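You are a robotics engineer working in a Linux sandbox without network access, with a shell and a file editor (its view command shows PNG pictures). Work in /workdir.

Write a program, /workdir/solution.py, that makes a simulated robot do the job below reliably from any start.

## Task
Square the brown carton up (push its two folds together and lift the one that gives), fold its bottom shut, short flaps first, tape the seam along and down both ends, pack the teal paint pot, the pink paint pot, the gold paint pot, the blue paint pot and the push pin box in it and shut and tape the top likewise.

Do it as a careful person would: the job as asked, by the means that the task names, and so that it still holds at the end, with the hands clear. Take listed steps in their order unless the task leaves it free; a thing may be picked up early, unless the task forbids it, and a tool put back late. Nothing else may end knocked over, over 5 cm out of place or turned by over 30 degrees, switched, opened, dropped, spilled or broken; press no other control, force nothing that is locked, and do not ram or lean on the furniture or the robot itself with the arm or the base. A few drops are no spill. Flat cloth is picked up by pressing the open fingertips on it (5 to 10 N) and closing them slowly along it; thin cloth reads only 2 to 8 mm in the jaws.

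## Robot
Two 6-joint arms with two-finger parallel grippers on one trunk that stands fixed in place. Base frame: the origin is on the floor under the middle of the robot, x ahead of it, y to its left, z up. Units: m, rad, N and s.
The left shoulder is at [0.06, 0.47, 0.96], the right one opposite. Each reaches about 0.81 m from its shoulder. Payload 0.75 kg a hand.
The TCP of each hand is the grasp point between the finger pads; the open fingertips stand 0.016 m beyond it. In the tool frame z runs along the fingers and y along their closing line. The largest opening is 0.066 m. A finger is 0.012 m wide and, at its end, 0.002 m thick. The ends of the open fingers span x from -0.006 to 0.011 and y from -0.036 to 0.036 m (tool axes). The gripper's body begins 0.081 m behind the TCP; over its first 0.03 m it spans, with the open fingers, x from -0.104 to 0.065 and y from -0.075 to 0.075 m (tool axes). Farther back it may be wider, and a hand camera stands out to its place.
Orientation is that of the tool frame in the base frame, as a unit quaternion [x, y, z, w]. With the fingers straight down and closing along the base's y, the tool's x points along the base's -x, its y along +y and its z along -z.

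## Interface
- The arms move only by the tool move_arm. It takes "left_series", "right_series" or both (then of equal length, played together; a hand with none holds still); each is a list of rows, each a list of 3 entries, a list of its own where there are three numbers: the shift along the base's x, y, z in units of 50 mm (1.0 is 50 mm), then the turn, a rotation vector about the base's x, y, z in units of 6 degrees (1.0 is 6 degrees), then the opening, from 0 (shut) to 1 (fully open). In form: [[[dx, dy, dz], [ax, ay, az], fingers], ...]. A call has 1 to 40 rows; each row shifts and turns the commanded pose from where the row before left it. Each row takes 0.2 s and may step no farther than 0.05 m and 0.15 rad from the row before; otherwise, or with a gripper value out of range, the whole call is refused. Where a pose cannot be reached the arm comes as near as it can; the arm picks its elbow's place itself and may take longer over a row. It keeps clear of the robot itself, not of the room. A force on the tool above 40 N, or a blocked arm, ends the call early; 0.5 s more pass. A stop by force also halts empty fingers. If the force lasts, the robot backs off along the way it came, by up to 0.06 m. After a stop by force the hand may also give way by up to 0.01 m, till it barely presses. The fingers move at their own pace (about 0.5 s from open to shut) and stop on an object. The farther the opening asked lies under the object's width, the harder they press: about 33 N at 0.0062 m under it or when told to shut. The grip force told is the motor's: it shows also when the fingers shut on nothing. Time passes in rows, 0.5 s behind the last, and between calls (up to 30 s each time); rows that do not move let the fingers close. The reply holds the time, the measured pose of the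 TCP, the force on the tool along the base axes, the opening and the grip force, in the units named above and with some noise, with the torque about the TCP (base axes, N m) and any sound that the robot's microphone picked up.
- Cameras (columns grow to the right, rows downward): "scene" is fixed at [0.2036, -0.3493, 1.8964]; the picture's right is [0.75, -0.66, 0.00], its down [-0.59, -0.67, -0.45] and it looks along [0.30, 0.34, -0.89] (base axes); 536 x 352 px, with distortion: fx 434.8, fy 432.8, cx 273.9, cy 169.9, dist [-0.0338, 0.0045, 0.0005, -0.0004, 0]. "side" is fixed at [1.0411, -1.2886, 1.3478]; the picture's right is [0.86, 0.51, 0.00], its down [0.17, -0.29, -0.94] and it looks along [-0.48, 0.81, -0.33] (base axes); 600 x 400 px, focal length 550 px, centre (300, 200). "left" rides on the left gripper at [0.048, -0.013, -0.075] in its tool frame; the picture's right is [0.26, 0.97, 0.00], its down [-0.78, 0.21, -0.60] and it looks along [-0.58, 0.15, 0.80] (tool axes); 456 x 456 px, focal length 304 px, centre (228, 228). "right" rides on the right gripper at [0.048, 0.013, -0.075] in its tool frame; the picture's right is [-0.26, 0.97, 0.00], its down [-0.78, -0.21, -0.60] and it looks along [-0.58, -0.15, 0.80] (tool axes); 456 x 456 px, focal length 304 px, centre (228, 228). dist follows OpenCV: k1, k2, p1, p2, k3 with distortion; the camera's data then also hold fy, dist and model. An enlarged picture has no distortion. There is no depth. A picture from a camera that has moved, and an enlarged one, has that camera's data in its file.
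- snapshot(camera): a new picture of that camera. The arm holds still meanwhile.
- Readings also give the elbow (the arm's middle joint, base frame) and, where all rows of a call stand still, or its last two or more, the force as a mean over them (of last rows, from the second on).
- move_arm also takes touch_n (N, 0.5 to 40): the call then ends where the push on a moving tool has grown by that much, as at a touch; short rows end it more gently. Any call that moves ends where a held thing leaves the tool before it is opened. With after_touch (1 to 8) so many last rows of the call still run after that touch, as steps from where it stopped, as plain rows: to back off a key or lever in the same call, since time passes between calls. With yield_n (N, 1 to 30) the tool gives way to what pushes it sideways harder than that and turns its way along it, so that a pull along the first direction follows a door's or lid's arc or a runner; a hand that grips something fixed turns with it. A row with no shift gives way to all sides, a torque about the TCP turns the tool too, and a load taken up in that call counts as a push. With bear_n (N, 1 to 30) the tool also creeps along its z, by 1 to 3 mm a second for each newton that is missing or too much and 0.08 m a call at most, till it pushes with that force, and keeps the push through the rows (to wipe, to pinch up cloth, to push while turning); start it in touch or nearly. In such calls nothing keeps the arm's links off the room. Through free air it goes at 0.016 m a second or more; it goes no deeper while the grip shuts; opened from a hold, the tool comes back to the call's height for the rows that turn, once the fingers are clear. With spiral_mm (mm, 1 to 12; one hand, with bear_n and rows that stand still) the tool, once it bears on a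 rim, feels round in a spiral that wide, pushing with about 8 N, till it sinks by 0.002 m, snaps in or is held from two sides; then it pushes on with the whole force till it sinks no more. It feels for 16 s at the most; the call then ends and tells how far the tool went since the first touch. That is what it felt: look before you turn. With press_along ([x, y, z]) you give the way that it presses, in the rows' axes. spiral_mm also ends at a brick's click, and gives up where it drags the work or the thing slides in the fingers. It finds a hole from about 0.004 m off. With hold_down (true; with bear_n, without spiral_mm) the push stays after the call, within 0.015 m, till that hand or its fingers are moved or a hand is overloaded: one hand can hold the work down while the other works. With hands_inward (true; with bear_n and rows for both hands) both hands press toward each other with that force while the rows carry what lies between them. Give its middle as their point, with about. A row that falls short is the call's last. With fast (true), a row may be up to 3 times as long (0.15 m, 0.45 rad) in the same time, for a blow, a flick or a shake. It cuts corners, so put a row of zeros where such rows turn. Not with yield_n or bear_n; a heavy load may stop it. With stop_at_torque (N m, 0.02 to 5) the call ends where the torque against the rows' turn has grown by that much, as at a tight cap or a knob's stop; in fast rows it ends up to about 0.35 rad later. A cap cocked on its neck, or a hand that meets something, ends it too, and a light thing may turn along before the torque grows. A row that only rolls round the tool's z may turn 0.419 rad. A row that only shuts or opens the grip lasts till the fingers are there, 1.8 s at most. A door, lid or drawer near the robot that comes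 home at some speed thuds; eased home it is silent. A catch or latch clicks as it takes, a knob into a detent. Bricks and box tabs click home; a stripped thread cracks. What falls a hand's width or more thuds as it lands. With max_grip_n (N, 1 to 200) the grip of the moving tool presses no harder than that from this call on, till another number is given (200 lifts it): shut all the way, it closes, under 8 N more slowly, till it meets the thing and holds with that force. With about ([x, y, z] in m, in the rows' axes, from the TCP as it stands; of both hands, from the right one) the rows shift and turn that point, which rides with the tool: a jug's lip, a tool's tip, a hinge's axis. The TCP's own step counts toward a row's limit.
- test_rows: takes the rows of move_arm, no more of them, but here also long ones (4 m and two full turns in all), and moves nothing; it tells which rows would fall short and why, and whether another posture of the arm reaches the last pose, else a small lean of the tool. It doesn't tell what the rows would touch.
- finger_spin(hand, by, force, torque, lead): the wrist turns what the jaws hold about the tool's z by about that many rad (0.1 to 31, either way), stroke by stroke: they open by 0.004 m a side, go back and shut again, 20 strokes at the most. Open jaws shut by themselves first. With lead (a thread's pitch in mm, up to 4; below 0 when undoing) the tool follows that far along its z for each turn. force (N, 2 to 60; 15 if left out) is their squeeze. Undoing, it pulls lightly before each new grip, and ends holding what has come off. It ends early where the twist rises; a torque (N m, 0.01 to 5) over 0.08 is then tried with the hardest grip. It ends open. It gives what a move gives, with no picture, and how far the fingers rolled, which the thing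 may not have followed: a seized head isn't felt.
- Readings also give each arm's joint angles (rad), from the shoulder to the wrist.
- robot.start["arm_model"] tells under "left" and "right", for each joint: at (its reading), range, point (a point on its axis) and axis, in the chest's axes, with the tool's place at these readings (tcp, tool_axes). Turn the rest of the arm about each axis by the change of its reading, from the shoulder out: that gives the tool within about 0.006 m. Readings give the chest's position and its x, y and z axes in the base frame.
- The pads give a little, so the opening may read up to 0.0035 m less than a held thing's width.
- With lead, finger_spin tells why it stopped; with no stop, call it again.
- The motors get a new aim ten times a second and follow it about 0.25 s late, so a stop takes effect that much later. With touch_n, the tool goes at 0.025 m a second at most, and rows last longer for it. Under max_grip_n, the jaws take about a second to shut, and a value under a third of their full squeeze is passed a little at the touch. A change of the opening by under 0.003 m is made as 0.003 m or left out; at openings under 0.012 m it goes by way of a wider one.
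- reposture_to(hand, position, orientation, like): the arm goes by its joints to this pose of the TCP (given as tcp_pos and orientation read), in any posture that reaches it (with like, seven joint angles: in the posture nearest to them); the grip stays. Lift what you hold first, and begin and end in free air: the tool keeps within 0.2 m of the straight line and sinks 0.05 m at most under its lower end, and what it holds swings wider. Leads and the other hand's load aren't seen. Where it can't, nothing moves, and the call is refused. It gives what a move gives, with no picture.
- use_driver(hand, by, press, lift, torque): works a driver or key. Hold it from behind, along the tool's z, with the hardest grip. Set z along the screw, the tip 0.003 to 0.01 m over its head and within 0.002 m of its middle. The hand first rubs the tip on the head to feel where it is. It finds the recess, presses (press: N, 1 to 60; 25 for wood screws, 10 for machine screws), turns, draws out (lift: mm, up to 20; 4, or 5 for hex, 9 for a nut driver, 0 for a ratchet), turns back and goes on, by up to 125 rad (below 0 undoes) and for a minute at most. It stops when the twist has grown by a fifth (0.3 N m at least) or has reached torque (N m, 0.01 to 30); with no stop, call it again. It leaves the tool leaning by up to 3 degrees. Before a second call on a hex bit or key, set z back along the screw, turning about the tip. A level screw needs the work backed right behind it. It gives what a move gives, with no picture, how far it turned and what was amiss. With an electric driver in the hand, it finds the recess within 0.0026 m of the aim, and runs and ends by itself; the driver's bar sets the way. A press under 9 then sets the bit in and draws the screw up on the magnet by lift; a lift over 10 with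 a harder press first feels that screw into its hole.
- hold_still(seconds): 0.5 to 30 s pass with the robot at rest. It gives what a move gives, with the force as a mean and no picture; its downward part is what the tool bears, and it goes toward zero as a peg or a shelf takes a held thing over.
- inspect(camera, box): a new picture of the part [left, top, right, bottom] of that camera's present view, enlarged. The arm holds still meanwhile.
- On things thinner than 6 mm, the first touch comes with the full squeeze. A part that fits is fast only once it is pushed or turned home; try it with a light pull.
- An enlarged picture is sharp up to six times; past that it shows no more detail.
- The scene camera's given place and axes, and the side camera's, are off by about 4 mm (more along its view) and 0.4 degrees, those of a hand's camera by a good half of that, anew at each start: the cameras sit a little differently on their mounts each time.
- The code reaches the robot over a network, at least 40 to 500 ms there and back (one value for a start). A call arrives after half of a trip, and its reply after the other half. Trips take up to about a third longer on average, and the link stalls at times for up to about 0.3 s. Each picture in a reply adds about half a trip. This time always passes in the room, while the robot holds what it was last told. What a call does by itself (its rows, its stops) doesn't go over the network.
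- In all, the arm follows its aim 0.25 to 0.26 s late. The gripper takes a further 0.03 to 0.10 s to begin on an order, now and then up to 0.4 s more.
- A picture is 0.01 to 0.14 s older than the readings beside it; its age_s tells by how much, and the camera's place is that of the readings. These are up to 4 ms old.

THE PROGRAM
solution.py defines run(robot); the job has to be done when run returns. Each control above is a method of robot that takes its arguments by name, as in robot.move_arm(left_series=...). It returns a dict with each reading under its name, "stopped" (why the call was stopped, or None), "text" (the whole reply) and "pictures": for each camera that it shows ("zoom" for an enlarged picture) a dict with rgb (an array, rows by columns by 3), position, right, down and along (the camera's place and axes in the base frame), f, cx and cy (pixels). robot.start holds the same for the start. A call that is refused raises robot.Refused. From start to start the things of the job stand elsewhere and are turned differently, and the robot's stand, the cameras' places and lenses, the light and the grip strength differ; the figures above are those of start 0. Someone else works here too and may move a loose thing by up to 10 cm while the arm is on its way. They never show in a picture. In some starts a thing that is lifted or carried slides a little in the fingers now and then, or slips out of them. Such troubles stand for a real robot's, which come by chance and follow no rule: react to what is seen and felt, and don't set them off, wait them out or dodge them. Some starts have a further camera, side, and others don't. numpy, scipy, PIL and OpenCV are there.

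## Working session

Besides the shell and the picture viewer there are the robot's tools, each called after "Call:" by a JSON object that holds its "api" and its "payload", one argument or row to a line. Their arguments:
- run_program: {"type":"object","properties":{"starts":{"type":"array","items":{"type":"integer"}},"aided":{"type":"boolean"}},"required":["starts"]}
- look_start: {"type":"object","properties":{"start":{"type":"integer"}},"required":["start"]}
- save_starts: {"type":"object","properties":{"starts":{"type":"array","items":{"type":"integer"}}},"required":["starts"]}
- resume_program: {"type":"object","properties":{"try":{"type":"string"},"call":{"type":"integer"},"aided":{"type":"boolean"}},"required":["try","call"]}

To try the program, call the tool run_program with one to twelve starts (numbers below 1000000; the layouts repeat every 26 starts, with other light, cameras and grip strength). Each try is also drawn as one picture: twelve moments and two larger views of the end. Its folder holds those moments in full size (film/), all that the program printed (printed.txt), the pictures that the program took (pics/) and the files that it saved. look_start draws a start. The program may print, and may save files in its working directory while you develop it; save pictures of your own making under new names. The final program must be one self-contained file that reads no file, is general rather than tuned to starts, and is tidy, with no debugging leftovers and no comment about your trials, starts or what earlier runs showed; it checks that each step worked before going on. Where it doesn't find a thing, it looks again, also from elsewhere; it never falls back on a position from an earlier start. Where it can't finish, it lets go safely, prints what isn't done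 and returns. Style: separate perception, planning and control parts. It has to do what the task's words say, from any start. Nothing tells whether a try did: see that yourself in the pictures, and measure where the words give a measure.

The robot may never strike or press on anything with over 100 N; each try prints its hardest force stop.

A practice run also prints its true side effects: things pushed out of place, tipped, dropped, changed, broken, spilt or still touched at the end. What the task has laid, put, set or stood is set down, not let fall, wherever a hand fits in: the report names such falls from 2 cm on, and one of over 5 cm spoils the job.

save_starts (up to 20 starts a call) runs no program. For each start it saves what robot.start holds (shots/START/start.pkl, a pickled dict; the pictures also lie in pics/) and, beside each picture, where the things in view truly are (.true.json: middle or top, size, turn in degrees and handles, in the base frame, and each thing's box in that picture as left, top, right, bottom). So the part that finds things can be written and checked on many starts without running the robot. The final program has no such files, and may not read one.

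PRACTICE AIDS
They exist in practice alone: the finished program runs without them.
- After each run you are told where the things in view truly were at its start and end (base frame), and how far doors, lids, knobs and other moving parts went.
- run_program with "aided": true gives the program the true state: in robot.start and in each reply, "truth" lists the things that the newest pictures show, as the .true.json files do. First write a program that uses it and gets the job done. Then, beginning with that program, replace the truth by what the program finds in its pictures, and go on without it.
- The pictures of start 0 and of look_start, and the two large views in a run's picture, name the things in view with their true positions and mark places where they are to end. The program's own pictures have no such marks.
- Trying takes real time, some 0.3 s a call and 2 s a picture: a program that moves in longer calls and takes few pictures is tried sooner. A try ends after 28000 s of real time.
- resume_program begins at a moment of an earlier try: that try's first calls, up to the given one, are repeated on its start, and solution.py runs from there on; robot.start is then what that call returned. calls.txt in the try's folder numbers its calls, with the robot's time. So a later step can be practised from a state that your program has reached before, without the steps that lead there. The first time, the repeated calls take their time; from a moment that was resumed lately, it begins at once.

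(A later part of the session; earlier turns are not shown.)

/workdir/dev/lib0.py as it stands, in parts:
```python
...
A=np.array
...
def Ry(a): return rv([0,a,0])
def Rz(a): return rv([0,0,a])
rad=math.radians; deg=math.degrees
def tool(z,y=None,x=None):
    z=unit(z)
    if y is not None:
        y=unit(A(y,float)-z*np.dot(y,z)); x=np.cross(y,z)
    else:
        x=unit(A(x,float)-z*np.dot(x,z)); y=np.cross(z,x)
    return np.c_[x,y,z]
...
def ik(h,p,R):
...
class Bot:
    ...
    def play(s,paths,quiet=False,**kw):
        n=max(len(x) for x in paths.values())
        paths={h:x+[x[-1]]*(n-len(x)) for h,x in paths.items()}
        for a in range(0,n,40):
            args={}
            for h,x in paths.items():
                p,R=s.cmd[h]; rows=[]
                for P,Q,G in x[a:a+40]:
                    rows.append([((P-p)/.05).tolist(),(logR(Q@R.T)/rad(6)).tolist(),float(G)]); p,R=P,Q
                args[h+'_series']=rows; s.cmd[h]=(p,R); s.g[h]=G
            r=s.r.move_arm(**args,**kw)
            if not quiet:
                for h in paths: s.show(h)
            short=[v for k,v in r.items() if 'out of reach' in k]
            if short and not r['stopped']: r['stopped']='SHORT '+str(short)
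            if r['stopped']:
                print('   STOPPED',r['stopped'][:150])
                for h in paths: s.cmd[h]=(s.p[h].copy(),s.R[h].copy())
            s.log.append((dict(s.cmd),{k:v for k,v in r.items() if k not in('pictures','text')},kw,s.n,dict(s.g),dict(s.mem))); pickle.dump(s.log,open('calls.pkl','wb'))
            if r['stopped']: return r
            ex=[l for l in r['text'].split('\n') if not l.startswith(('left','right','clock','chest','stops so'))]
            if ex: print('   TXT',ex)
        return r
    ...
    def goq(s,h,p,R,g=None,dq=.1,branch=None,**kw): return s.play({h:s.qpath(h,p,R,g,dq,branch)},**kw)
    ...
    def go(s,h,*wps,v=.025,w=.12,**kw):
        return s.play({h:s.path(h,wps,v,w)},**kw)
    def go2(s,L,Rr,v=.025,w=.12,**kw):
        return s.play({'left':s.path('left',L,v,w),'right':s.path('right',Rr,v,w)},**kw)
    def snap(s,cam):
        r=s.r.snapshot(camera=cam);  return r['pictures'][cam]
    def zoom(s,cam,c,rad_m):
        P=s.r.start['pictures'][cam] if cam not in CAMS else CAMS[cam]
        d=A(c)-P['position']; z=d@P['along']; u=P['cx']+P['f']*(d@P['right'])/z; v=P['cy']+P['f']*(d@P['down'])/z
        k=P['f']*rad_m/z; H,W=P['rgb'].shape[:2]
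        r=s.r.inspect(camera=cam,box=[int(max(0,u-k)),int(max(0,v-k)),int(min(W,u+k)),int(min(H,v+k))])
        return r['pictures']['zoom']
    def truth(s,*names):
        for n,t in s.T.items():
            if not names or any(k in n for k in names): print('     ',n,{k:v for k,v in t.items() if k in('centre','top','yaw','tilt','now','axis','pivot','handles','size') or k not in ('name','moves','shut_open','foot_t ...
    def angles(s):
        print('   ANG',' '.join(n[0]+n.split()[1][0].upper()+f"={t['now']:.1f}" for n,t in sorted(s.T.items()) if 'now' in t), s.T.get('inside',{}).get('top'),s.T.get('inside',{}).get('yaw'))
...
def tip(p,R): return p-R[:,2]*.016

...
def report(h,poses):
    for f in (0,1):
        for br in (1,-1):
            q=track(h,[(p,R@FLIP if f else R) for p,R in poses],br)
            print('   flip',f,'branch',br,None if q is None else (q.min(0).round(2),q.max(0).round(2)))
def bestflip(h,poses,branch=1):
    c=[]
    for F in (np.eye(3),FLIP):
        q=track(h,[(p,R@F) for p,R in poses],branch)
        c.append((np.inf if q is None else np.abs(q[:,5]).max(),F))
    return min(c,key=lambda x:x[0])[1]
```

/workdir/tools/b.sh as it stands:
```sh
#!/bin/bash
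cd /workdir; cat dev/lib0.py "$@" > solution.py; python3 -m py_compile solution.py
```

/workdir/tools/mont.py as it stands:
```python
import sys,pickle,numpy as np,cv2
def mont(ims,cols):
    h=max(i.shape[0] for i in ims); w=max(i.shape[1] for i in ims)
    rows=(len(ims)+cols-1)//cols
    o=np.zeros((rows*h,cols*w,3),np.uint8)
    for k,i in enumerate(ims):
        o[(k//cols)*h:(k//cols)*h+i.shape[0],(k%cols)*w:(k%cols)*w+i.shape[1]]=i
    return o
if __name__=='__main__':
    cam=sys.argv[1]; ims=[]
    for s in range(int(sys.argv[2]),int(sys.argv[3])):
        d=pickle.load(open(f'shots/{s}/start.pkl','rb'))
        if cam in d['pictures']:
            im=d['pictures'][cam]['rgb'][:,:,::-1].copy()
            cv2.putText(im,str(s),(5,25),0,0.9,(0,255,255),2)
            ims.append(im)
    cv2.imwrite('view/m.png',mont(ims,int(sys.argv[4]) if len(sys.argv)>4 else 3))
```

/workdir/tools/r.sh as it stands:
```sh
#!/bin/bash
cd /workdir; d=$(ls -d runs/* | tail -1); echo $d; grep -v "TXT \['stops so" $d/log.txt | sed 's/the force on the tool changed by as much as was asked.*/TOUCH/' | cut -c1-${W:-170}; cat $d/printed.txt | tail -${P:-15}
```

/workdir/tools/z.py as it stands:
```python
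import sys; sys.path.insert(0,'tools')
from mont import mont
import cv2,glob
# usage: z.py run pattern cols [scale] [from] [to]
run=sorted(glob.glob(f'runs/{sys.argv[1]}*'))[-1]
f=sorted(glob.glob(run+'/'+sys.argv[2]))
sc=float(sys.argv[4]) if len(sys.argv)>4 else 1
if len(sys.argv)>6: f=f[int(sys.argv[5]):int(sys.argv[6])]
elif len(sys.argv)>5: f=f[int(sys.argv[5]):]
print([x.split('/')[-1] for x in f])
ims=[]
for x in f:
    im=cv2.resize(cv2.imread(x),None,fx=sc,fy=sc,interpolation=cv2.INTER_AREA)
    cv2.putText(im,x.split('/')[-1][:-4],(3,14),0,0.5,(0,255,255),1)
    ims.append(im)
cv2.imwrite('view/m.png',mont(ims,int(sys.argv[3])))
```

View /workdir/view/m.png

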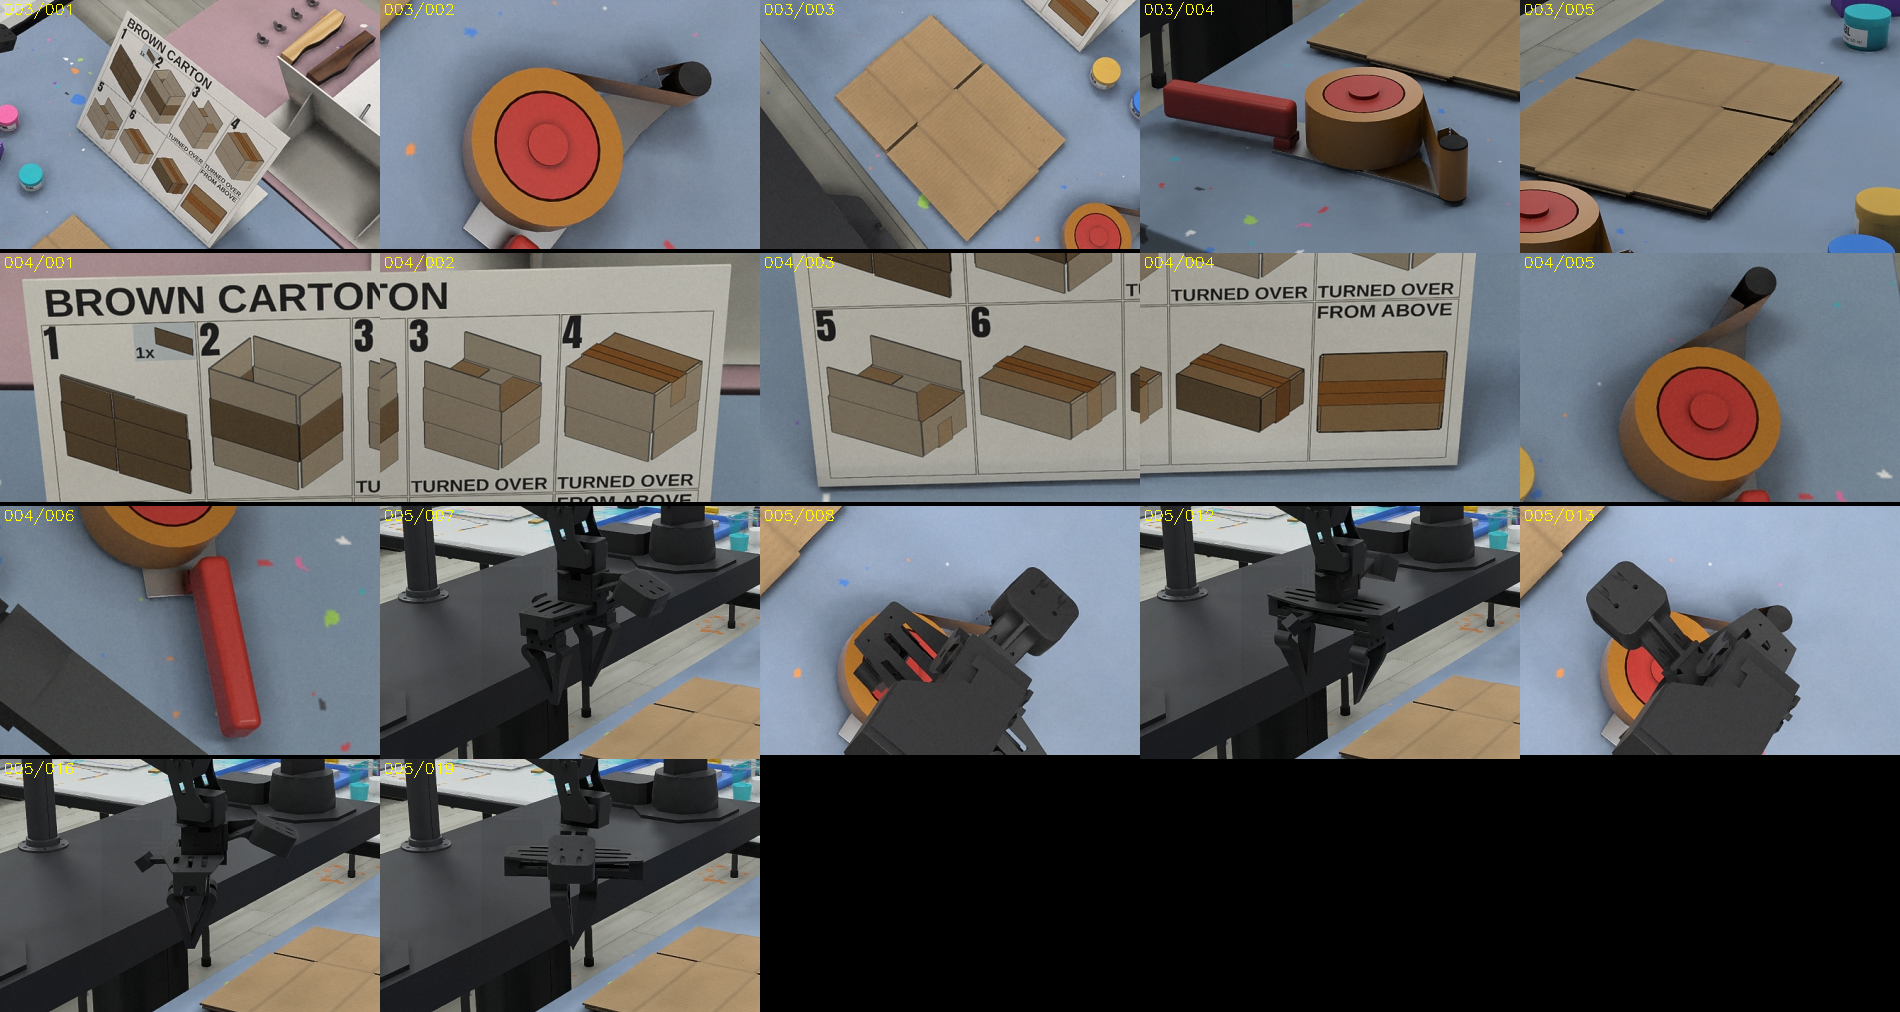

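```bash
cd /workdir; tail -2 runs/030*/calls.txt; cat > dev/e15.py <<'E'
def run(robot):
    b=Bot(robot,('030',97,20))
    Z=A([0,0,1.]); c=A([.397,-.011,.912]); ex=A([1,0,0.]); ey=A([0,1,0.])
    b.go2([(b.p['left']+A([0,.18,.05]),)],[(b.p['right']+A([0,-.03,.06]),)],quiet=True)
    g=A([.319,-.011,.965]); R0=tool(-Z+ey*.2,y=ex)
    c2=A([.42,0,.912]); g2=A([.42,-.078,.965]); R2=Rz(rad(90))@R0
    F=bestflip('right',[(g,R0),(g2,R2)]); R0=R0@F; R2=R2@F
    b.goq('right',g+Z*.06,R0,.6,branch=1)
    b.go('right',(g,),v=.012); b.go('right',(None,None,0))
    b.go('right',(g+Z*.035,),(g2+Z*.035,R2),(g2,),v=.015); b.angles()
    b.go('right',(None,None,.6)); b.go('right',(g2+Z*.07,)); b.angles(); b.truth('carton')
    t=b.T['inside']; c=A(t['top']); c[2]=.912
    def pose(s,a,r,lean,off=0):
        R=tool(-Z-s*ey*np.tan(rad(lean)),x=-s*ey)
        d=Z*np.cos(rad(a))-s*ey*np.sin(rad(a)); n=Z*np.sin(rad(a))+s*ey*np.cos(rad(a))
        return tip(c+s*ey*.077+d*r+n*(.004+off),R),R,0
    def up(p,h): return (p[0]+Z*h,p[1],p[2])
    for h,s in (('left',1),('right',-1)):
        report(h,[pose(s,a,.055,35)[:2] for a in (0,45,90)])
        b.goq(h,*up(pose(s,0,.055,35,.02),.06),branch=1)
    b.go2([pose(1,0,.055,35,.02)],[pose(-1,0,.055,35,.02)]); b.angles()
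    def arc(*aa,r=.05):
        b.go2([pose(1,a,r,35) for a in aa],[pose(-1,a,r,35) for a in aa],v=.012); b.angles()
    arc(0,15,30); arc(45,60); b.zoom('side',A([.4,0,.9]),.25); arc(75,90); arc(105)
    b.zoom('side',A([.4,0,.9]),.25)
    b.go2([up(pose(1,60,.05,35,.03),.02)],[up(pose(-1,60,.05,35,.03),.02)],quiet=True); b.angles()
    b.zoom('side',A([.4,0,.9]),.25)
    b.truth('carton','wall')
E
tools/b.sh dev/e15.py
```

```text
96 193.8 s move_arm
97 194.1 s inspect
```

Call:
{"api": "resume_program", "payload": {
  "try": "030_start20",
  "call": 97,
  "aided": true
}}

```text
start 20: the program ran to its end; ended at 236 s after 19 calls; force stops 2, the hardest at 42 N; side effects: kit carton front bottom is still touched; picture: runs/031_start20/film.png
truly, at the start (base frame, m): brown carton middle [0.43, 0.025, 0.742], turned -90.0 degrees; teal paint pot middle [0.59, 0.215, 0.76], turned -79.0 degrees; brown carton inside top [0.388, 0.025, 0.818], turned -90.0 degrees; pink paint pot middle [0.57, 0.3, 0.76], turned -76.0 degrees; gold paint pot middle [0.605, -0.285, 0.76], turned -99.0 degrees; blue paint pot middle [0.62, -0.37, 0.76], turned -103.0 degrees; push pin box middle [0.45, 0.28, 0.757], turned -87.0 degrees; brown carton back bottom flap middle [0.344, -0.125, 0.751], turned to 0.0 degrees (shut 90.0, open 0.0); brown carton back wall middle [0.43, -0.125, 0.751], turned to 178.0 degrees (shut 90.0, open 0.0); brown carton front bottom flap middle [0.344, 0.025, 0.742], turned to 0.0 degrees (shut 90.0, open 0.0); brown carton left bottom flap middle [0.348, 0.055, 0.748], turned to 0.0 degrees (shut 90.0, open 0.0); brown carton back top flap middle [0.516, -0.125, 0.751], turned to 0.0 degrees (shut 90.0, open 0.0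); brown carton left wall middle [0.43, 0.055, 0.748], turned to 2.0 degrees (shut 90.0, open 0.0); brown carton front top flap middle [0.516, 0.025, 0.742], turned to 0.0 degrees (shut 90.0, open 0.0); brown carton left top flap middle [0.512, 0.055, 0.748], turned to 0.0 degrees (shut 90.0, open 0.0); red tape gun middle [0.442, -0.421, 0.769], turned 10.0 degrees
truly, at the end (base frame, m): brown carton middle [0.418, -0.061, 0.864], turned 90.0 degrees; teal paint pot middle [0.59, 0.215, 0.76], turned -79.0 degrees; brown carton inside top [0.341, -0.061, 0.906], turned 90.0 degrees; pink paint pot middle [0.57, 0.3, 0.76], turned -76.0 degrees; gold paint pot middle [0.605, -0.285, 0.76], turned -99.0 degrees; blue paint pot middle [0.62, -0.37, 0.76], turned -103.0 degrees; push pin box middle [0.447, 0.281, 0.757], turned -88.0 degrees; brown carton front bottom flap middle [0.416, -0.061, 0.95], turned to 2.3 degrees (shut 90.0, open 0.0); brown carton right bottom flap middle [0.34, 0.013, 0.923], turned to 66.7 degrees (shut 90.0, open 0.0); brown carton left bottom flap middle [0.342, -0.129, 0.92], turned to 71.9 degrees (shut 90.0, open 0.0); brown carton right wall middle [0.341, 0.048, 0.864], turned to 88.0 degrees (shut 90.0, open 0.0); brown carton back bottom flap middle [0.263, -0.056, 0.95], turned to -1.1 degrees (shut 90.0, open 0.0); brown carton left wall middle [0.34, -0.166, 0.864], turned to 88.0 degrees (shut 90.0, open 0.0); brown carton back wall middle [0.264, -0.056, 0.864], turned to 92.0 degrees (shut 90.0, open 0.0); brown carton front top flap middle [0.414, -0.061, 0.778], turned to 4.8 degrees (shut 90.0, open 0.0); brown carton right top flap middle [0.341, 0.047, 0.781], turned to 1.3 degrees (shut 90.0, open 0.0)
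truly, parts that move: brown carton back bottom flap turns from 90 (shut) to 0 (open) degrees: 0 at the start, -1.5 to 0 on the way, -1.1 at the end; brown carton back wall turns from 90 (shut) to 0 (open) degrees: 178 at the start, 90.5 to 178 on the way, 92 at the end; brown carton front bottom flap turns from 90 (shut) to 0 (open) degrees: 0 at the start, -3.5 to 7.5 on the way, 2.3 at the end; brown carton left bottom flap turns from 90 (shut) to 0 (open) degrees: 0 at the start, 0 to 134.9 on the way, 71.9 at the end; brown carton back top flap turns from 90 (shut) to 0 (open) degrees: 0 at the start, 0 to 0 on the way, 0 at the end; brown carton left wall turns from 90 (shut) to 0 (open) degrees: 2 at the start, 2 to 89.5 on the way, 88 at the end; brown carton front top flap turns from 90 (shut) to 0 (open) degrees: 0 at the start, -0.7 to 14.6 on the way, 4.8 at the end; brown carton left top flap turns from 90 (shut) to 0 (open) degrees: 0 at the start, -0.7 to 0 on the way, -0.6 at the end
```

```bash
cd /workdir; tools/r.sh; python3 tools/z.py $(ls runs | tail -1) 'pics/*zoom.png' 3 0.8 
```

```text
runs/031_start20
   q [0.79 0.27 1.33 0.06 1.21 0.71] -> [ 1.02  0.49  1.    0.1   1.49 -0.55]
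#99 r p 321 -14 1028 e 2 -3 3 | -0 -0 -1 F -6 -11 -5 w 40.1
#100 r p 322 -12 973 e 3 -1 8 | 1 -1 -1 F 3 1 3 w 40.1
#101 r p 322 -12 971 e 3 -1 6 | 1 -1 -1 F 3 4 4 w 2.5
#102 r p 411 -74 1003 e -9 4 38 | -0 2 -7 F -2 -2 0 w 2.3
   STOPPED SHORT ['row 17 (row 17: the arm is stretched; short by 0.008 m and 0.105 rad)']
   ANG bB=-1.4 bW=93.3 fB=-2.8 fT=0.7 lB=72.0 lT=-0.6 lW=86.7 rB=67.1 rW=86.7 [0.418, 0.003, 0.93] -8.0
#103 r p 410 -74 1004 e -0 0 1 | 0 -0 -0 F -2 -2 0 w 39.3
#104 r p 410 -74 1004 e -10 4 -31 | 0 -0 -0 F -2 -1 1 w 39.3
   STOPPED SHORT ['row 1 (row 1: the arm is stretched; short by 0.015 m and 0.0 rad)']
   ANG bB=-1.1 bW=93.0 fB=-1.3 fT=0.9 lB=71.9 lT=-0.6 lW=87.0 rB=66.7 rW=87.0 [0.415, -0.007, 0.906] -7.0
      carton {'centre': [0.406, -0.084, 0.864], 'size': [0.21, 0.096, 0.004], 'yaw': -7.0, 'tilt': 90}
   flip 0 branch 1 (array([-0.75,  0.34,  1.38, -0.58,  0.88, -2.05]), array([-0.65,  0.52,  1.49, -0.55,  0.99, -1.98]))
   flip 0 branch -1 (array([-0.75,  0.34,  1.38,  2.56, -0.99,  1.09]), array([-0.65,  0.52,  1.49,  2.59, -0.88,  1.16]))
   flip 1 branch 1 (array([-0.75,  0.34,  1.38, -0.58,  0.88,  1.09]), array([-0.65,  0.52,  1.49, -0.55,  0.99,  1.16]))
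   flip 1 branch -1 (array([-0.75,  0.34,  1.38,  2.56, -0.99, -2.05]), array([-0.65,  0.52,  1.49,  2.59, -0.88, -1.98]))
   q [-0.56  0.02  1.71 -0.12  1.09 -0.53] -> [-0.62  0.27  1.4  -0.54  1.15 -2.04]
#105 l p 421 102 1039 e 6 -1 -2 | 2 2 -1 F -7 6 -4 w 0.0
   flip 0 branch 1 (array([0.63, 0.32, 1.43, 0.57, 0.88, 1.95]), array([0.73, 0.49, 1.53, 0.59, 0.99, 2.02]))
   flip 0 branch -1 (array([ 0.63,  0.32,  1.43, -2.57, -0.99, -1.2 ]), array([ 0.73,  0.49,  1.53, -2.55, -0.88, -1.12]))
   flip 1 branch 1 (array([ 0.63,  0.32,  1.43,  0.57,  0.88, -1.2 ]), array([ 0.73,  0.49,  1.53,  0.59,  0.99, -1.12]))
   flip 1 branch -1 (array([ 0.63,  0.32,  1.43, -2.57, -0.99,  1.95]), array([ 0.73,  0.49,  1.53, -2.55, -0.88,  2.02]))
   q [ 0.78  0.95  0.24  0.21  2.1  -2.15] -> [0.59 0.24 1.44 0.55 1.15 2.01]
#106 r p 419 -111 1033 e 3 1 -7 | -1 2 2 F 9 6 1 w 2.3
#107 r p 418 -116 1033 e 3 1 -7 | -1 2 2 F 8 7 1 w 2.3
#108 l p 422 100 987 e 7 -3 7 | 2 1 -0 F 1 -1 3 w 0.0
#108 r p 418 -108 1016 e 3 10 36 | 4 -1 1 F 5 7 20 w 2.5
   ANG bB=-1.1 bW=92.5 fB=0.7 fT=0.6 lB=71.9 lW=87.5 rB=66.7 rT=-0.0 rW=87.5 [0.339, -0.087, 0.921] 92.0
#109 l p 418 58 970 e 3 0 -1 | 2 2 -1 F -6 6 -1 w 0.0
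#109 r p 413 -64 1000 e -2 8 30 | 4 -0 1 F -4 -1 14 w 2.3
   ANG bB=-1.1 bW=91.9 fB=2.5 fT=-0.7 lB=71.9 lW=88.1 rB=66.7 rT=-0.0 rW=88.1 [0.337, -0.058, 0.906] 93.0
#110 l p 436 50 957 e 21 13 3 | 2 1 1 F -1 10 2 w 0.0
#110 r p 430 -63 998 e 15 -11 44 | 4 -2 -0 F -9 -16 23 w 2.5
   ANG bB=-1.1 bW=91.1 fB=5.3 fT=13.1 lB=72.0 lW=88.9 rB=66.7 rT=-0.0 rW=88.9 [0.357, -0.057, 0.905] 93.0
#112 l p 451 52 942 e 36 23 13 | 1 0 3 F 2 -1 -1 w 0.0
#112 r p 441 -58 994 e 26 -15 65 | 5 -3 -1 F -1 -2 2 w 2.7
   STOPPED stopped in row 4 (right hand): the force on the tool passed its limit at 40 N (the readings are from after the stop); the commanded pose is now the me
   ANG bB=-1.1 bW=90.5 fB=7.3 fT=11.5 lB=72.1 lW=89.5 rB=66.7 rT=1.3 rW=89.5 [0.365, -0.052, 0.91] 92.0
#113 l p 454 55 932 e 39 25 15 | -1 -2 5 F -1 1 -0 w 0.0
#113 r p 445 -55 989 e 30 -11 73 | 6 -6 -3 F -3 -3 2 w 3.2
   STOPPED stopped in row 7 (right hand): the force on the tool passed its limit at 42 N (the readings are from after the stop); the commanded pose is now the me
   ANG bB=-1.1 bW=90.5 fB=7.5 fT=14.6 lB=72.1 lW=89.5 rB=66.7 rT=1.3 rW=89.5 [0.369, -0.049, 0.908] 92.0
   ANG bB=-1.1 bW=92.0 fB=2.3 fT=4.8 lB=71.9 lW=88.0 rB=66.7 rT=1.3 rW=88.0 [0.341, -0.061, 0.906] 90.0
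      carton {'centre': [0.418, -0.061, 0.864], 'size': [0.21, 0.096, 0.004], 'yaw': 90.0, 'tilt': 90}
      right wall {'centre': [0.341, 0.048, 0.864], 'axis': [0.0, 0.0, 1.0], 'pivot': [0.416, 0.044, 0.864], 'now': 88.0}
      left wall {'centre': [0.34, -0.165, 0.864], 'axis': [0.0, 0.0, 1.0], 'pivot': [0.266, -0.161, 0.864], 'now': 88.0}
      back wall {'centre': [0.264, -0.056, 0.864], 'axis': [0.0, 0.0, 1.0], 'pivot': [0.266, 0.049, 0.864], 'now': 92.0}
['133_zoom.png', '150_zoom.png', '153_zoom.png', '155_zoom.png']
```

View /workdir/view/m.png

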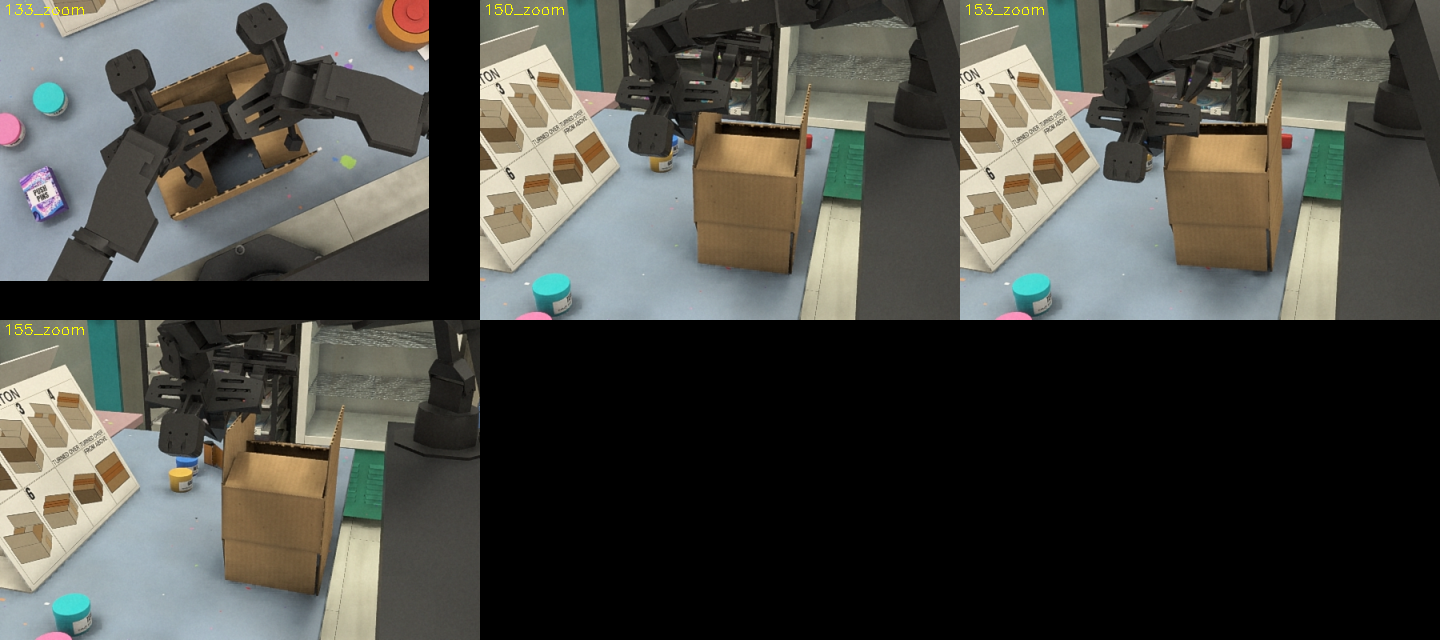

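```bash
cd /workdir; python3 - <<'E'
s=open('dev/lib0.py').read()
s=s.replace("""        for a in range(0,n,40):
            args={}""","""        for h,x in paths.items():
            for i,(P,Q,G) in enumerate(x):
                if not ik(h,P,Q): raise RuntimeError(f'unreachable {h} row {i}/{len(x)} {P} z={Q[:,2]}')
        for a in range(0,n,40):
            args={}""")
s=s.replace("""            if r['stopped']: return r
""","""            if r['stopped'] and 'touch_n' not in kw: raise RuntimeError('stopped')
            if r['stopped']: return r
""")
open('dev/lib0.py','w').write(s)
s=open('dev/e15.py').read()
s=s.replace("R0=tool(-Z+ey*.2,y=ex)","R0=tool(-Z,y=ex)").replace("(g2+Z*.035,R2)","(g2+Z*.025,R2)").replace("b.go('right',(g2+Z*.07,))","b.go('right',(g2+Z*.065,Ry(-.25)@R2))")
open('dev/e15.py','w').write(s)
E
tools/b.sh dev/e15.py
```

```text
(no output)
```

Call:
{"api": "resume_program", "payload": {
  "try": "030_start20",
  "call": 97,
  "aided": true
}}

```text
start 20: the program crashed; ended at 233 s after 16 calls; force stops 0; side effects: kit carton is still touched; kit carton back is still touched; kit carton back bottom is still touched; kit carton front bottom is still touched; picture: runs/032_start20/film.png
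truly, at the start (base frame, m): brown carton middle [0.43, 0.025, 0.742], turned -90.0 degrees; teal paint pot middle [0.59, 0.215, 0.76], turned -79.0 degrees; brown carton inside top [0.388, 0.025, 0.818], turned -90.0 degrees; pink paint pot middle [0.57, 0.3, 0.76], turned -76.0 degrees; gold paint pot middle [0.605, -0.285, 0.76], turned -99.0 degrees; blue paint pot middle [0.62, -0.37, 0.76], turned -103.0 degrees; push pin box middle [0.45, 0.28, 0.757], turned -87.0 degrees; brown carton back bottom flap middle [0.344, -0.125, 0.751], turned to 0.0 degrees (shut 90.0, open 0.0); brown carton back wall middle [0.43, -0.125, 0.751], turned to 178.0 degrees (shut 90.0, open 0.0); brown carton front bottom flap middle [0.344, 0.025, 0.742], turned to 0.0 degrees (shut 90.0, open 0.0); brown carton left bottom flap middle [0.348, 0.055, 0.748], turned to 0.0 degrees (shut 90.0, open 0.0); brown carton back top flap middle [0.516, -0.125, 0.751], turned to 0.0 degrees (shut 90.0, open 0.0); brown carton left wall middle [0.43, 0.055, 0.748], turned to 2.0 degrees (shut 90.0, open 0.0); brown carton front top flap middle [0.516, 0.025, 0.742], turned to 0.0 degrees (shut 90.0, open 0.0); brown carton left top flap middle [0.512, 0.055, 0.748], turned to 0.0 degrees (shut 90.0, open 0.0); red tape gun middle [0.442, -0.421, 0.769], turned 10.0 degrees
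truly, at the end (base frame, m): brown carton middle [0.419, -0.067, 0.864], turned -9.0 degrees; teal paint pot middle [0.59, 0.215, 0.76], turned -79.0 degrees; brown carton inside top [0.431, 0.009, 0.906], turned -9.0 degrees; pink paint pot middle [0.57, 0.3, 0.76], turned -76.0 degrees; gold paint pot middle [0.605, -0.285, 0.76], turned -99.0 degrees; blue paint pot middle [0.62, -0.37, 0.76], turned -103.0 degrees; push pin box middle [0.447, 0.281, 0.757], turned -88.0 degrees; brown carton front bottom flap middle [0.419, -0.067, 0.95], turned to 0.8 degrees (shut 90.0, open 0.0); brown carton back bottom flap middle [0.436, 0.085, 0.95], turned to 0.8 degrees (shut 90.0, open 0.0); brown carton back wall middle [0.436, 0.085, 0.864], turned to 87.7 degrees (shut 90.0, open 0.0); brown carton right bottom flap middle [0.498, -0.004, 0.923], turned to 67.0 degrees (shut 90.0, open 0.0); brown carton right wall middle [0.533, -0.007, 0.864], turned to 92.3 degrees (shut 90.0, open 0.0); brown carton left bottom flap middle [0.358, 0.022, 0.92], turned to 71.6 degrees (shut 90.0, open 0.0); brown carton front top flap middle [0.418, -0.068, 0.778], turned to -0.6 degrees (shut 90.0, open 0.0); brown carton back top flap middle [0.436, 0.084, 0.778], turned to 1.4 degrees (shut 90.0, open 0.0); brown carton right top flap middle [0.533, -0.008, 0.781], turned to -0.0 degrees (shut 90.0, open 0.0)
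truly, parts that move: brown carton back bottom flap turns from 90 (shut) to 0 (open) degrees: 0 at the start, -1.4 to 7.7 on the way, 0.8 at the end; brown carton back wall turns from 90 (shut) to 0 (open) degrees: 178 at the start, 87.7 to 178 on the way, 87.7 at the end; brown carton front bottom flap turns from 90 (shut) to 0 (open) degrees: 0 at the start, -1.9 to 7.1 on the way, 0.8 at the end; brown carton left bottom flap turns from 90 (shut) to 0 (open) degrees: 0 at the start, 0 to 72.1 on the way, 71.6 at the end; brown carton back top flap turns from 90 (shut) to 0 (open) degrees: 0 at the start, 0 to 1.8 on the way, 1.4 at the end; brown carton left wall turns from 90 (shut) to 0 (open) degrees: 2 at the start, 2 to 90.2 on the way, 90.2 at the end; brown carton front top flap turns from 90 (shut) to 0 (open) degrees: 0 at the start, -0.6 to 1.5 on the way, -0.6 at the end; brown carton left top flap turns from 90 (shut) to 0 (open) degrees: 0 at the start, -0.7 to 0 on the way, -0.6 at the end
Traceback (most recent call last):
  File "solution.py", line 248, in run
    arc(0,15,30); arc(45,60); b.zoom('side',A([.4,0,.9]),.25); arc(75,90); arc(105)
                                                                           ~~~^^^^^
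  File "solution.py", line 247, in arc
    b.go2([pose(1,a,r,35) for a in aa],[pose(-1,a,r,35) for a in aa],v=.012); b.angles()
    ~~~~~^^^^^^^^^^^^^^^^^^^^^^^^^^^^^^^^^^^^^^^^^^^^^^^^^^^^^^^^^^^^^^^^^^^
  File "solution.py", line 143, in go2
    return s.play({'left':s.path('left',L,v,w),'right':s.path('right',Rr,v,w)},**kw)
           ~~~~~~^^^^^^^^^^^^^^^^^^^^^^^^^^^^^^^^^^^^^^^^^^^^^^^^^^^^^^^^^^^^^^^^^^^
  File "solution.py", line 118, in play
    if r['stopped'] and 'touch_n' not in kw: raise RuntimeError('stopped')
                                             ^^^^^^^^^^^^^^^^^^^^^^^^^^^^^
RuntimeError: stopped
```

```bash
cd /workdir; tools/r.sh | grep -v flip; python3 tools/z.py $(ls runs | tail -1) 'pics/*zoom.png' 3 0.8 1
```

```text
runs/032_start20
   q [0.79 0.27 1.33 0.06 1.21 0.71] -> [ 1.06  0.68  0.66  0.    1.8  -0.51]
#99 r p 320 -13 1028 e 1 -2 3 | 0 -0 -1 F -7 -14 -6 w 40.1
#100 r p 321 -11 960 e 2 -0 -5 | -1 -0 -0 F 8 12 2 w 40.1
#101 r p 320 -12 959 e 1 -1 -6 | -1 -0 -0 F 6 9 -0 w 2.5
#102 r p 418 -78 968 e -2 0 3 | 0 2 -0 F 6 6 3 w 2.3
   ANG bB=-1.4 bW=92.8 fB=-0.4 fT=1.3 lB=72.0 lT=-0.6 lW=87.2 rB=67.0 rW=87.2 [0.419, 0.0, 0.911] 0.0
#103 r p 418 -78 966 e -2 -0 1 | -0 2 -0 F 7 7 2 w 39.3
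#104 r p 421 -78 1025 e 1 0 -5 | -1 3 0 F 7 9 2 w 39.3
   ANG bB=-1.3 bW=92.8 fB=-0.2 fT=1.3 lB=72.0 lT=-0.6 lW=87.2 rB=66.9 rW=87.2 [0.418, -0.005, 0.906] 1.0
      carton {'centre': [0.42, -0.082, 0.864], 'size': [0.21, 0.096, 0.004], 'yaw': 1.0, 'tilt': 90}
   q [-0.56  0.02  1.71 -0.12  1.09 -0.53] -> [-0.61  0.27  1.4  -0.54  1.15 -2.04]
#105 l p 424 105 1038 e 6 -0 -2 | 2 2 -1 F -8 6 -4 w 0.0
   q [ 0.9   0.52  0.93 -0.2   1.53 -2.25] -> [0.59 0.25 1.43 0.55 1.15 2.02]
#106 r p 417 -110 1034 e 1 2 -3 | -3 2 1 F 8 6 3 w 0.0
#107 r p 419 -112 1038 e 1 3 -3 | -3 2 1 F 9 6 1 w 0.0
#108 l p 425 102 987 e 7 -3 7 | 2 1 -0 F 1 0 4 w 0.0
#108 r p 416 -115 992 e -2 -0 12 | -2 2 1 F 1 1 3 w 0.0
   ANG bB=-1.3 bT=1.0 bW=92.8 fB=-0.2 fT=1.3 lB=72.0 lW=87.2 rB=66.9 rW=87.2 [0.418, -0.005, 0.906] 1.0
#109 l p 438 80 967 e 20 21 -3 | 3 2 1 F -8 18 0 w 0.0
#109 r p 433 -96 970 e 15 -27 -0 | -4 2 -1 F -8 -18 -1 w 0.0
   ANG bB=6.8 bT=1.2 bW=90.2 fB=7.1 fT=0.9 lB=71.9 lW=89.8 rB=67.1 rW=89.8 [0.421, -0.006, 0.906] -1.0
#110 l p 456 83 947 e 38 43 -7 | 5 2 4 F -9 27 2 w 0.0
#110 r p 447 -98 949 e 29 -48 -4 | -5 2 -3 F -8 -28 2 w 0.0
   ANG bB=7.7 bT=1.8 bW=89.8 fB=6.2 fT=0.3 lB=71.9 lW=90.2 rB=67.2 rW=90.2 [0.422, -0.004, 0.906] -1.0
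#112 l p 475 87 927 e 57 56 -2 | 4 0 6 F 1 24 4 w 0.0
#112 r p 457 -97 927 e 39 -55 -2 | -5 2 -4 F -3 -27 8 w 0.0
   ANG bB=7.6 bT=1.7 bW=89.8 fB=1.1 fT=0.1 lB=71.9 rB=67.2 rT=-0.0 rW=90.2 [0.426, 0.003, 0.906] -7.0
#113 l p 481 93 918 e 63 61 2 | 4 0 6 F -2 2 3 w 0.0
#113 r p 459 -92 926 e 41 -51 10 | -4 1 -4 F 1 0 3 w 0.0
   STOPPED stopped in row 2 (left hand): the arm was blocked (hand on something outside); the commanded pose is now the measured one
  File "solution.py", line 248, in run
    arc(0,15,30); arc(45,60); b.zoom('side',A([.4,0,.9]),.25); arc(75,90); arc(105)
                                                                           ~~~^^^^^
  File "solution.py", line 247, in arc
    b.go2([pose(1,a,r,35) for a in aa],[pose(-1,a,r,35) for a in aa],v=.012); b.angles()
    ~~~~~^^^^^^^^^^^^^^^^^^^^^^^^^^^^^^^^^^^^^^^^^^^^^^^^^^^^^^^^^^^^^^^^^^^
  File "solution.py", line 143, in go2
    return s.play({'left':s.path('left',L,v,w),'right':s.path('right',Rr,v,w)},**kw)
           ~~~~~~^^^^^^^^^^^^^^^^^^^^^^^^^^^^^^^^^^^^^^^^^^^^^^^^^^^^^^^^^^^^^^^^^^^
  File "solution.py", line 118, in play
    if r['stopped'] and 'touch_n' not in kw: raise RuntimeError('stopped')
                                             ^^^^^^^^^^^^^^^^^^^^^^^^^^^^^
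RuntimeError: stopped
['150_zoom.png']
```

View /workdir/view/m.png

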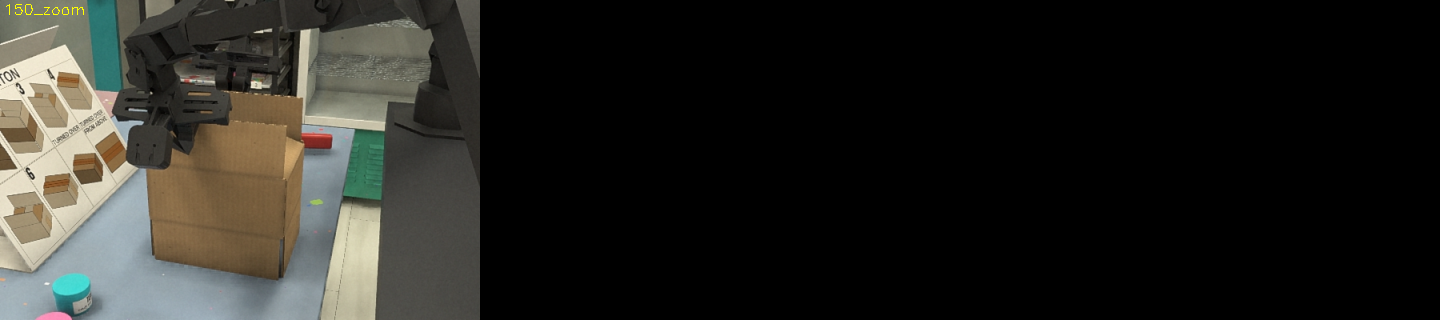

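```bash
cd /workdir; cat > dev/e16.py <<'E'
def run(robot):
    b=Bot(robot,('032',104,20))
    Z=A([0,0,1.]); ex=A([1,0,0.]); ey=A([0,1,0.])
    c=A([.419,-.005,.908])
    b.go('right',(b.p['right']+A([-.03,-.15,.0]),),quiet=True)
    # creep test on the near short flap
    R=tool(-Z-ey*.14,x=-ey)
    def P(l,h,g=0): return tip(c+ex*l+ey*.01+Z*h,R),R,g
    b.goq('left',*P(-.06,.095),branch=1)
    b.go('left',P(-.055,.0),v=.012); b.angles()
    b.go('left',P(-.068,-.03),v=.012); b.angles()
    b.r.hold_still(seconds=30); b.angles()
    b.go('left',P(-.055,.05),v=.05); b.angles()
    b.go('left',*[P(-.068,-.03),P(-.055,.03)]*4,v=.03); b.angles()
    b.go('left',P(0,.06,.6))
    b.go('left',P(0,.003,.6),v=.012); b.angles()
    for g in (.7,.8,.9):
        b.go('left',(None,None,g)); b.angles()
    b.zoom('scene',c,.13); b.snap('left')
    b.go('left',P(0,-.007,.87),P(0,-.017,.83),P(0,-.025,.8),v=.005); b.angles()
    b.zoom('scene',c,.13); b.snap('left'); b.zoom('side',c,.2)
    b.truth('carton','wall')
E
tools/b.sh dev/e16.py
```

```text
(no output)
```

Call:
{"api": "resume_program", "payload": {
  "try": "032_start20",
  "call": 104,
  "aided": true
}}

```text
start 20: the program crashed; ended at 260 s after 7 calls; force stops 0; side effects: none; picture: runs/033_start20/film.png
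truly, at the start (base frame, m): brown carton middle [0.43, 0.025, 0.742], turned -90.0 degrees; teal paint pot middle [0.59, 0.215, 0.76], turned -79.0 degrees; brown carton inside top [0.388, 0.025, 0.818], turned -90.0 degrees; pink paint pot middle [0.57, 0.3, 0.76], turned -76.0 degrees; gold paint pot middle [0.605, -0.285, 0.76], turned -99.0 degrees; blue paint pot middle [0.62, -0.37, 0.76], turned -103.0 degrees; push pin box middle [0.45, 0.28, 0.757], turned -87.0 degrees; brown carton back bottom flap middle [0.344, -0.125, 0.751], turned to 0.0 degrees (shut 90.0, open 0.0); brown carton back wall middle [0.43, -0.125, 0.751], turned to 178.0 degrees (shut 90.0, open 0.0); brown carton front bottom flap middle [0.344, 0.025, 0.742], turned to 0.0 degrees (shut 90.0, open 0.0); brown carton left bottom flap middle [0.348, 0.055, 0.748], turned to 0.0 degrees (shut 90.0, open 0.0); brown carton back top flap middle [0.516, -0.125, 0.751], turned to 0.0 degrees (shut 90.0, open 0.0); brown carton left wall middle [0.43, 0.055, 0.748], turned to 2.0 degrees (shut 90.0, open 0.0); brown carton front top flap middle [0.516, 0.025, 0.742], turned to 0.0 degrees (shut 90.0, open 0.0); brown carton left top flap middle [0.512, 0.055, 0.748], turned to 0.0 degrees (shut 90.0, open 0.0); red tape gun middle [0.442, -0.421, 0.769], turned 10.0 degrees
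truly, at the end (base frame, m): brown carton middle [0.376, -0.074, 0.864], turned 2.0 degrees; teal paint pot middle [0.59, 0.215, 0.76], turned -79.0 degrees; brown carton inside top [0.373, 0.003, 0.906], turned 2.0 degrees; pink paint pot middle [0.57, 0.3, 0.76], turned -76.0 degrees; gold paint pot middle [0.605, -0.285, 0.76], turned -99.0 degrees; blue paint pot middle [0.62, -0.37, 0.76], turned -103.0 degrees; push pin box middle [0.447, 0.281, 0.757], turned -88.0 degrees; brown carton left bottom flap middle [0.307, -0.001, 0.918], turned to 74.4 degrees (shut 90.0, open 0.0); brown carton back bottom flap middle [0.377, 0.081, 0.95], turned to -1.2 degrees (shut 90.0, open 0.0); brown carton front bottom flap middle [0.376, -0.074, 0.95], turned to -0.3 degrees (shut 90.0, open 0.0); brown carton right bottom flap middle [0.448, 0.007, 0.923], turned to 66.7 degrees (shut 90.0, open 0.0); brown carton back wall middle [0.377, 0.08, 0.864], turned to 92.6 degrees (shut 90.0, open 0.0); brown carton left wall middle [0.27, 0.0, 0.864], turned to 87.4 degrees (shut 90.0, open 0.0); brown carton right wall middle [0.483, 0.007, 0.864], turned to 87.4 degrees (shut 90.0, open 0.0); brown carton back top flap middle [0.377, 0.079, 0.778], turned to 1.0 degrees (shut 90.0, open 0.0); brown carton front top flap middle [0.376, -0.073, 0.778], turned to 1.0 degrees (shut 90.0, open 0.0)
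truly, parts that move: brown carton back bottom flap turns from 90 (shut) to 0 (open) degrees: 0 at the start, -1.4 to 0 on the way, -1.2 at the end; brown carton back wall turns from 90 (shut) to 0 (open) degrees: 178 at the start, 92.5 to 178 on the way, 92.6 at the end; brown carton front bottom flap turns from 90 (shut) to 0 (open) degrees: 0 at the start, -1.9 to 0 on the way, -0.3 at the end; brown carton left bottom flap turns from 90 (shut) to 0 (open) degrees: 0 at the start, 0 to 128.7 on the way, 74.4 at the end; brown carton back top flap turns from 90 (shut) to 0 (open) degrees: 0 at the start, 0 to 1.4 on the way, 1 at the end; brown carton left wall turns from 90 (shut) to 0 (open) degrees: 2 at the start, 2 to 87.5 on the way, 87.4 at the end; brown carton front top flap turns from 90 (shut) to 0 (open) degrees: 0 at the start, 0 to 1.5 on the way, 1 at the end; brown carton left top flap turns from 90 (shut) to 0 (open) degrees: 0 at the start, -0.7 to 0 on the way, -0.6 at the end
Traceback (most recent call last):
  File "solution.py", line 239, in run
    b.go('left',P(0,.06,.6))
    ~~~~^^^^^^^^^^^^^^^^^^^^
  File "solution.py", line 141, in go
    return s.play({h:s.path(h,wps,v,w)},**kw)
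           ~~~~~~^^^^^^^^^^^^^^^^^^^^^^^^^^^^
  File "solution.py", line 101, in play
    if not ik(h,P,Q): raise RuntimeError(f'unreachable {h} row {i}/{len(x)} {P} z={Q[:,2]}')
                      ^^^^^^^^^^^^^^^^^^^^^^^^^^^^^^^^^^^^^^^^^^^^^^^^^^^^^^^^^^^^^^^^^^^^^^
RuntimeError: unreachable left row 2/3 [0.419  0.0072 0.9838] z=[ 0.     -0.1386 -0.9903]
```

```bash
cd /workdir; tools/r.sh | grep -v flip; python3 tools/z.py $(ls runs | tail -1) 'pics/*.png' 3 0.8 
```

```text
runs/033_start20
   q [-0.56  0.02  1.71 -0.12  1.09 -0.53] -> [-0.97  0.67  0.7  -0.08  1.66 -2.55]
#106 l p 367 5 1018 e 8 -2 -1 | 2 2 -1 F -9 13 -5 w 0.0
#107 l p 369 3 917 e 5 -4 -7 | 2 2 -0 F 8 -13 2 w 0.0
   ANG bB=-1.3 bT=1.0 bW=92.6 fB=-0.3 lB=97.2 lT=-0.6 lW=87.4 rB=66.9 rW=87.4 [0.418, -0.006, 0.906] 1.0
#108 l p 358 5 890 e 7 -2 -4 | 2 2 -0 F 7 -11 2 w 0.0
   ANG bB=-1.3 bT=1.4 bW=92.5 fB=-0.3 fT=1.0 lB=128.7 lT=-0.6 lW=87.5 rB=66.9 [0.418, -0.005, 0.906] 1.0
   ANG bB=-1.2 bT=1.4 bW=92.6 fB=-0.3 fT=1.0 lB=126.7 lT=-0.6 lW=87.4 rB=66.8 [0.416, -0.004, 0.906] 1.0
#110 l p 365 3 975 e 1 -4 1 | 2 2 -1 F -9 12 -3 w 0.0
   ANG bB=-1.2 bT=1.3 bW=92.5 fB=-0.3 lB=74.6 lT=-0.6 lW=87.5 rB=66.8 rW=87.5 [0.408, -0.003, 0.906] 1.0
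#111 l p 365 3 952 e 1 -4 -2 | 2 2 -0 F -8 12 -3 w 0.0
   ANG bB=-1.2 bT=1.0 bW=92.6 fB=-0.3 fT=1.0 lB=74.4 lW=87.4 rB=66.7 rW=87.4 [0.373, 0.003, 0.906] 2.0
Traceback (most recent call last):
  File "solution.py", line 239, in run
    b.go('left',P(0,.06,.6))
    ~~~~^^^^^^^^^^^^^^^^^^^^
  File "solution.py", line 141, in go
    return s.play({h:s.path(h,wps,v,w)},**kw)
           ~~~~~~^^^^^^^^^^^^^^^^^^^^^^^^^^^^
  File "solution.py", line 101, in play
    if not ik(h,P,Q): raise RuntimeError(f'unreachable {h} row {i}/{len(x)} {P} z={Q[:,2]}')
                      ^^^^^^^^^^^^^^^^^^^^^^^^^^^^^^^^^^^^^^^^^^^^^^^^^^^^^^^^^^^^^^^^^^^^^^
RuntimeError: unreachable left row 2/3 [0.419  0.0072 0.9838] z=[ 0.     -0.1386 -0.9903]
[]Traceback (most recent call last):
  File "/workdir/tools/z.py", line 16, in <module>
    cv2.imwrite('view/m.png',mont(ims,int(sys.argv[3])))
                             ~~~~^^^^^^^^^^^^^^^^^^^^^^
  File "/workdir/tools/mont.py", line 3, in mont
    h=max(i.shape[0] for i in ims); w=max(i.shape[1] for i in ims)
ValueError: max() iterable argument is empty
```

View /workdir/view/m.png

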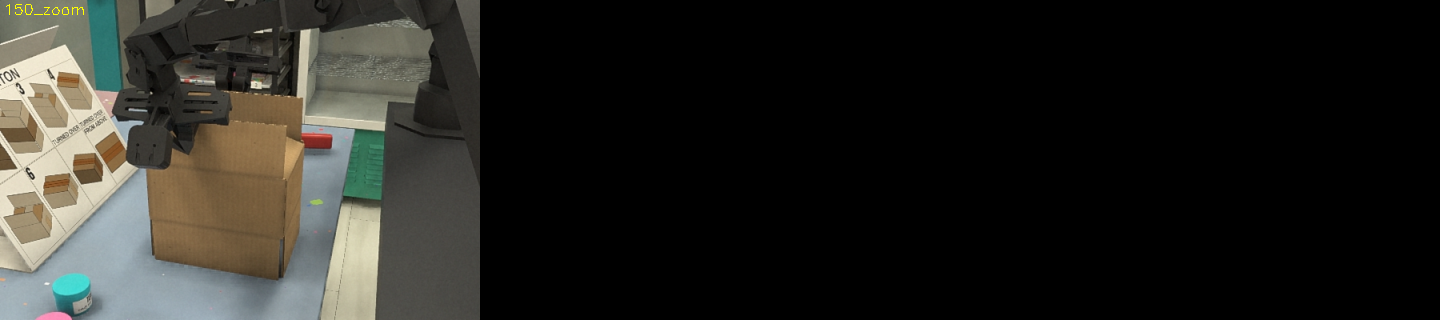

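```bash
cd /workdir; cat > dev/e17.py <<'E'
def run(robot):
    b=Bot(robot,('033',111,20))
    Z=A([0,0,1.]); ex=A([1,0,0.]); ey=A([0,1,0.])
    R=tool(-Z-ey*.14,x=-ey)
    def P(l,h,g=0):
        c=A(b.T['inside']['top'])*[1,1,0]+[0,0,.908]
        return tip(c+ex*l+ey*.01+Z*h-A([.005,0,0]),R),R,g
    for t in (5,30,90,180):
        b.go('left',P(-.06,.04),P(-.06,0),P(-.078,-.036),v=.012); b.angles()
        for k in range(max(1,t//30)): b.r.hold_still(seconds=min(t,30))
        b.angles()
        b.go('left',P(-.06,0),P(-.06,.05),v=.02); b.angles()
    b.r.hold_still(seconds=30); b.angles()
E
tools/b.sh dev/e17.py
```

```text
(no output)
```

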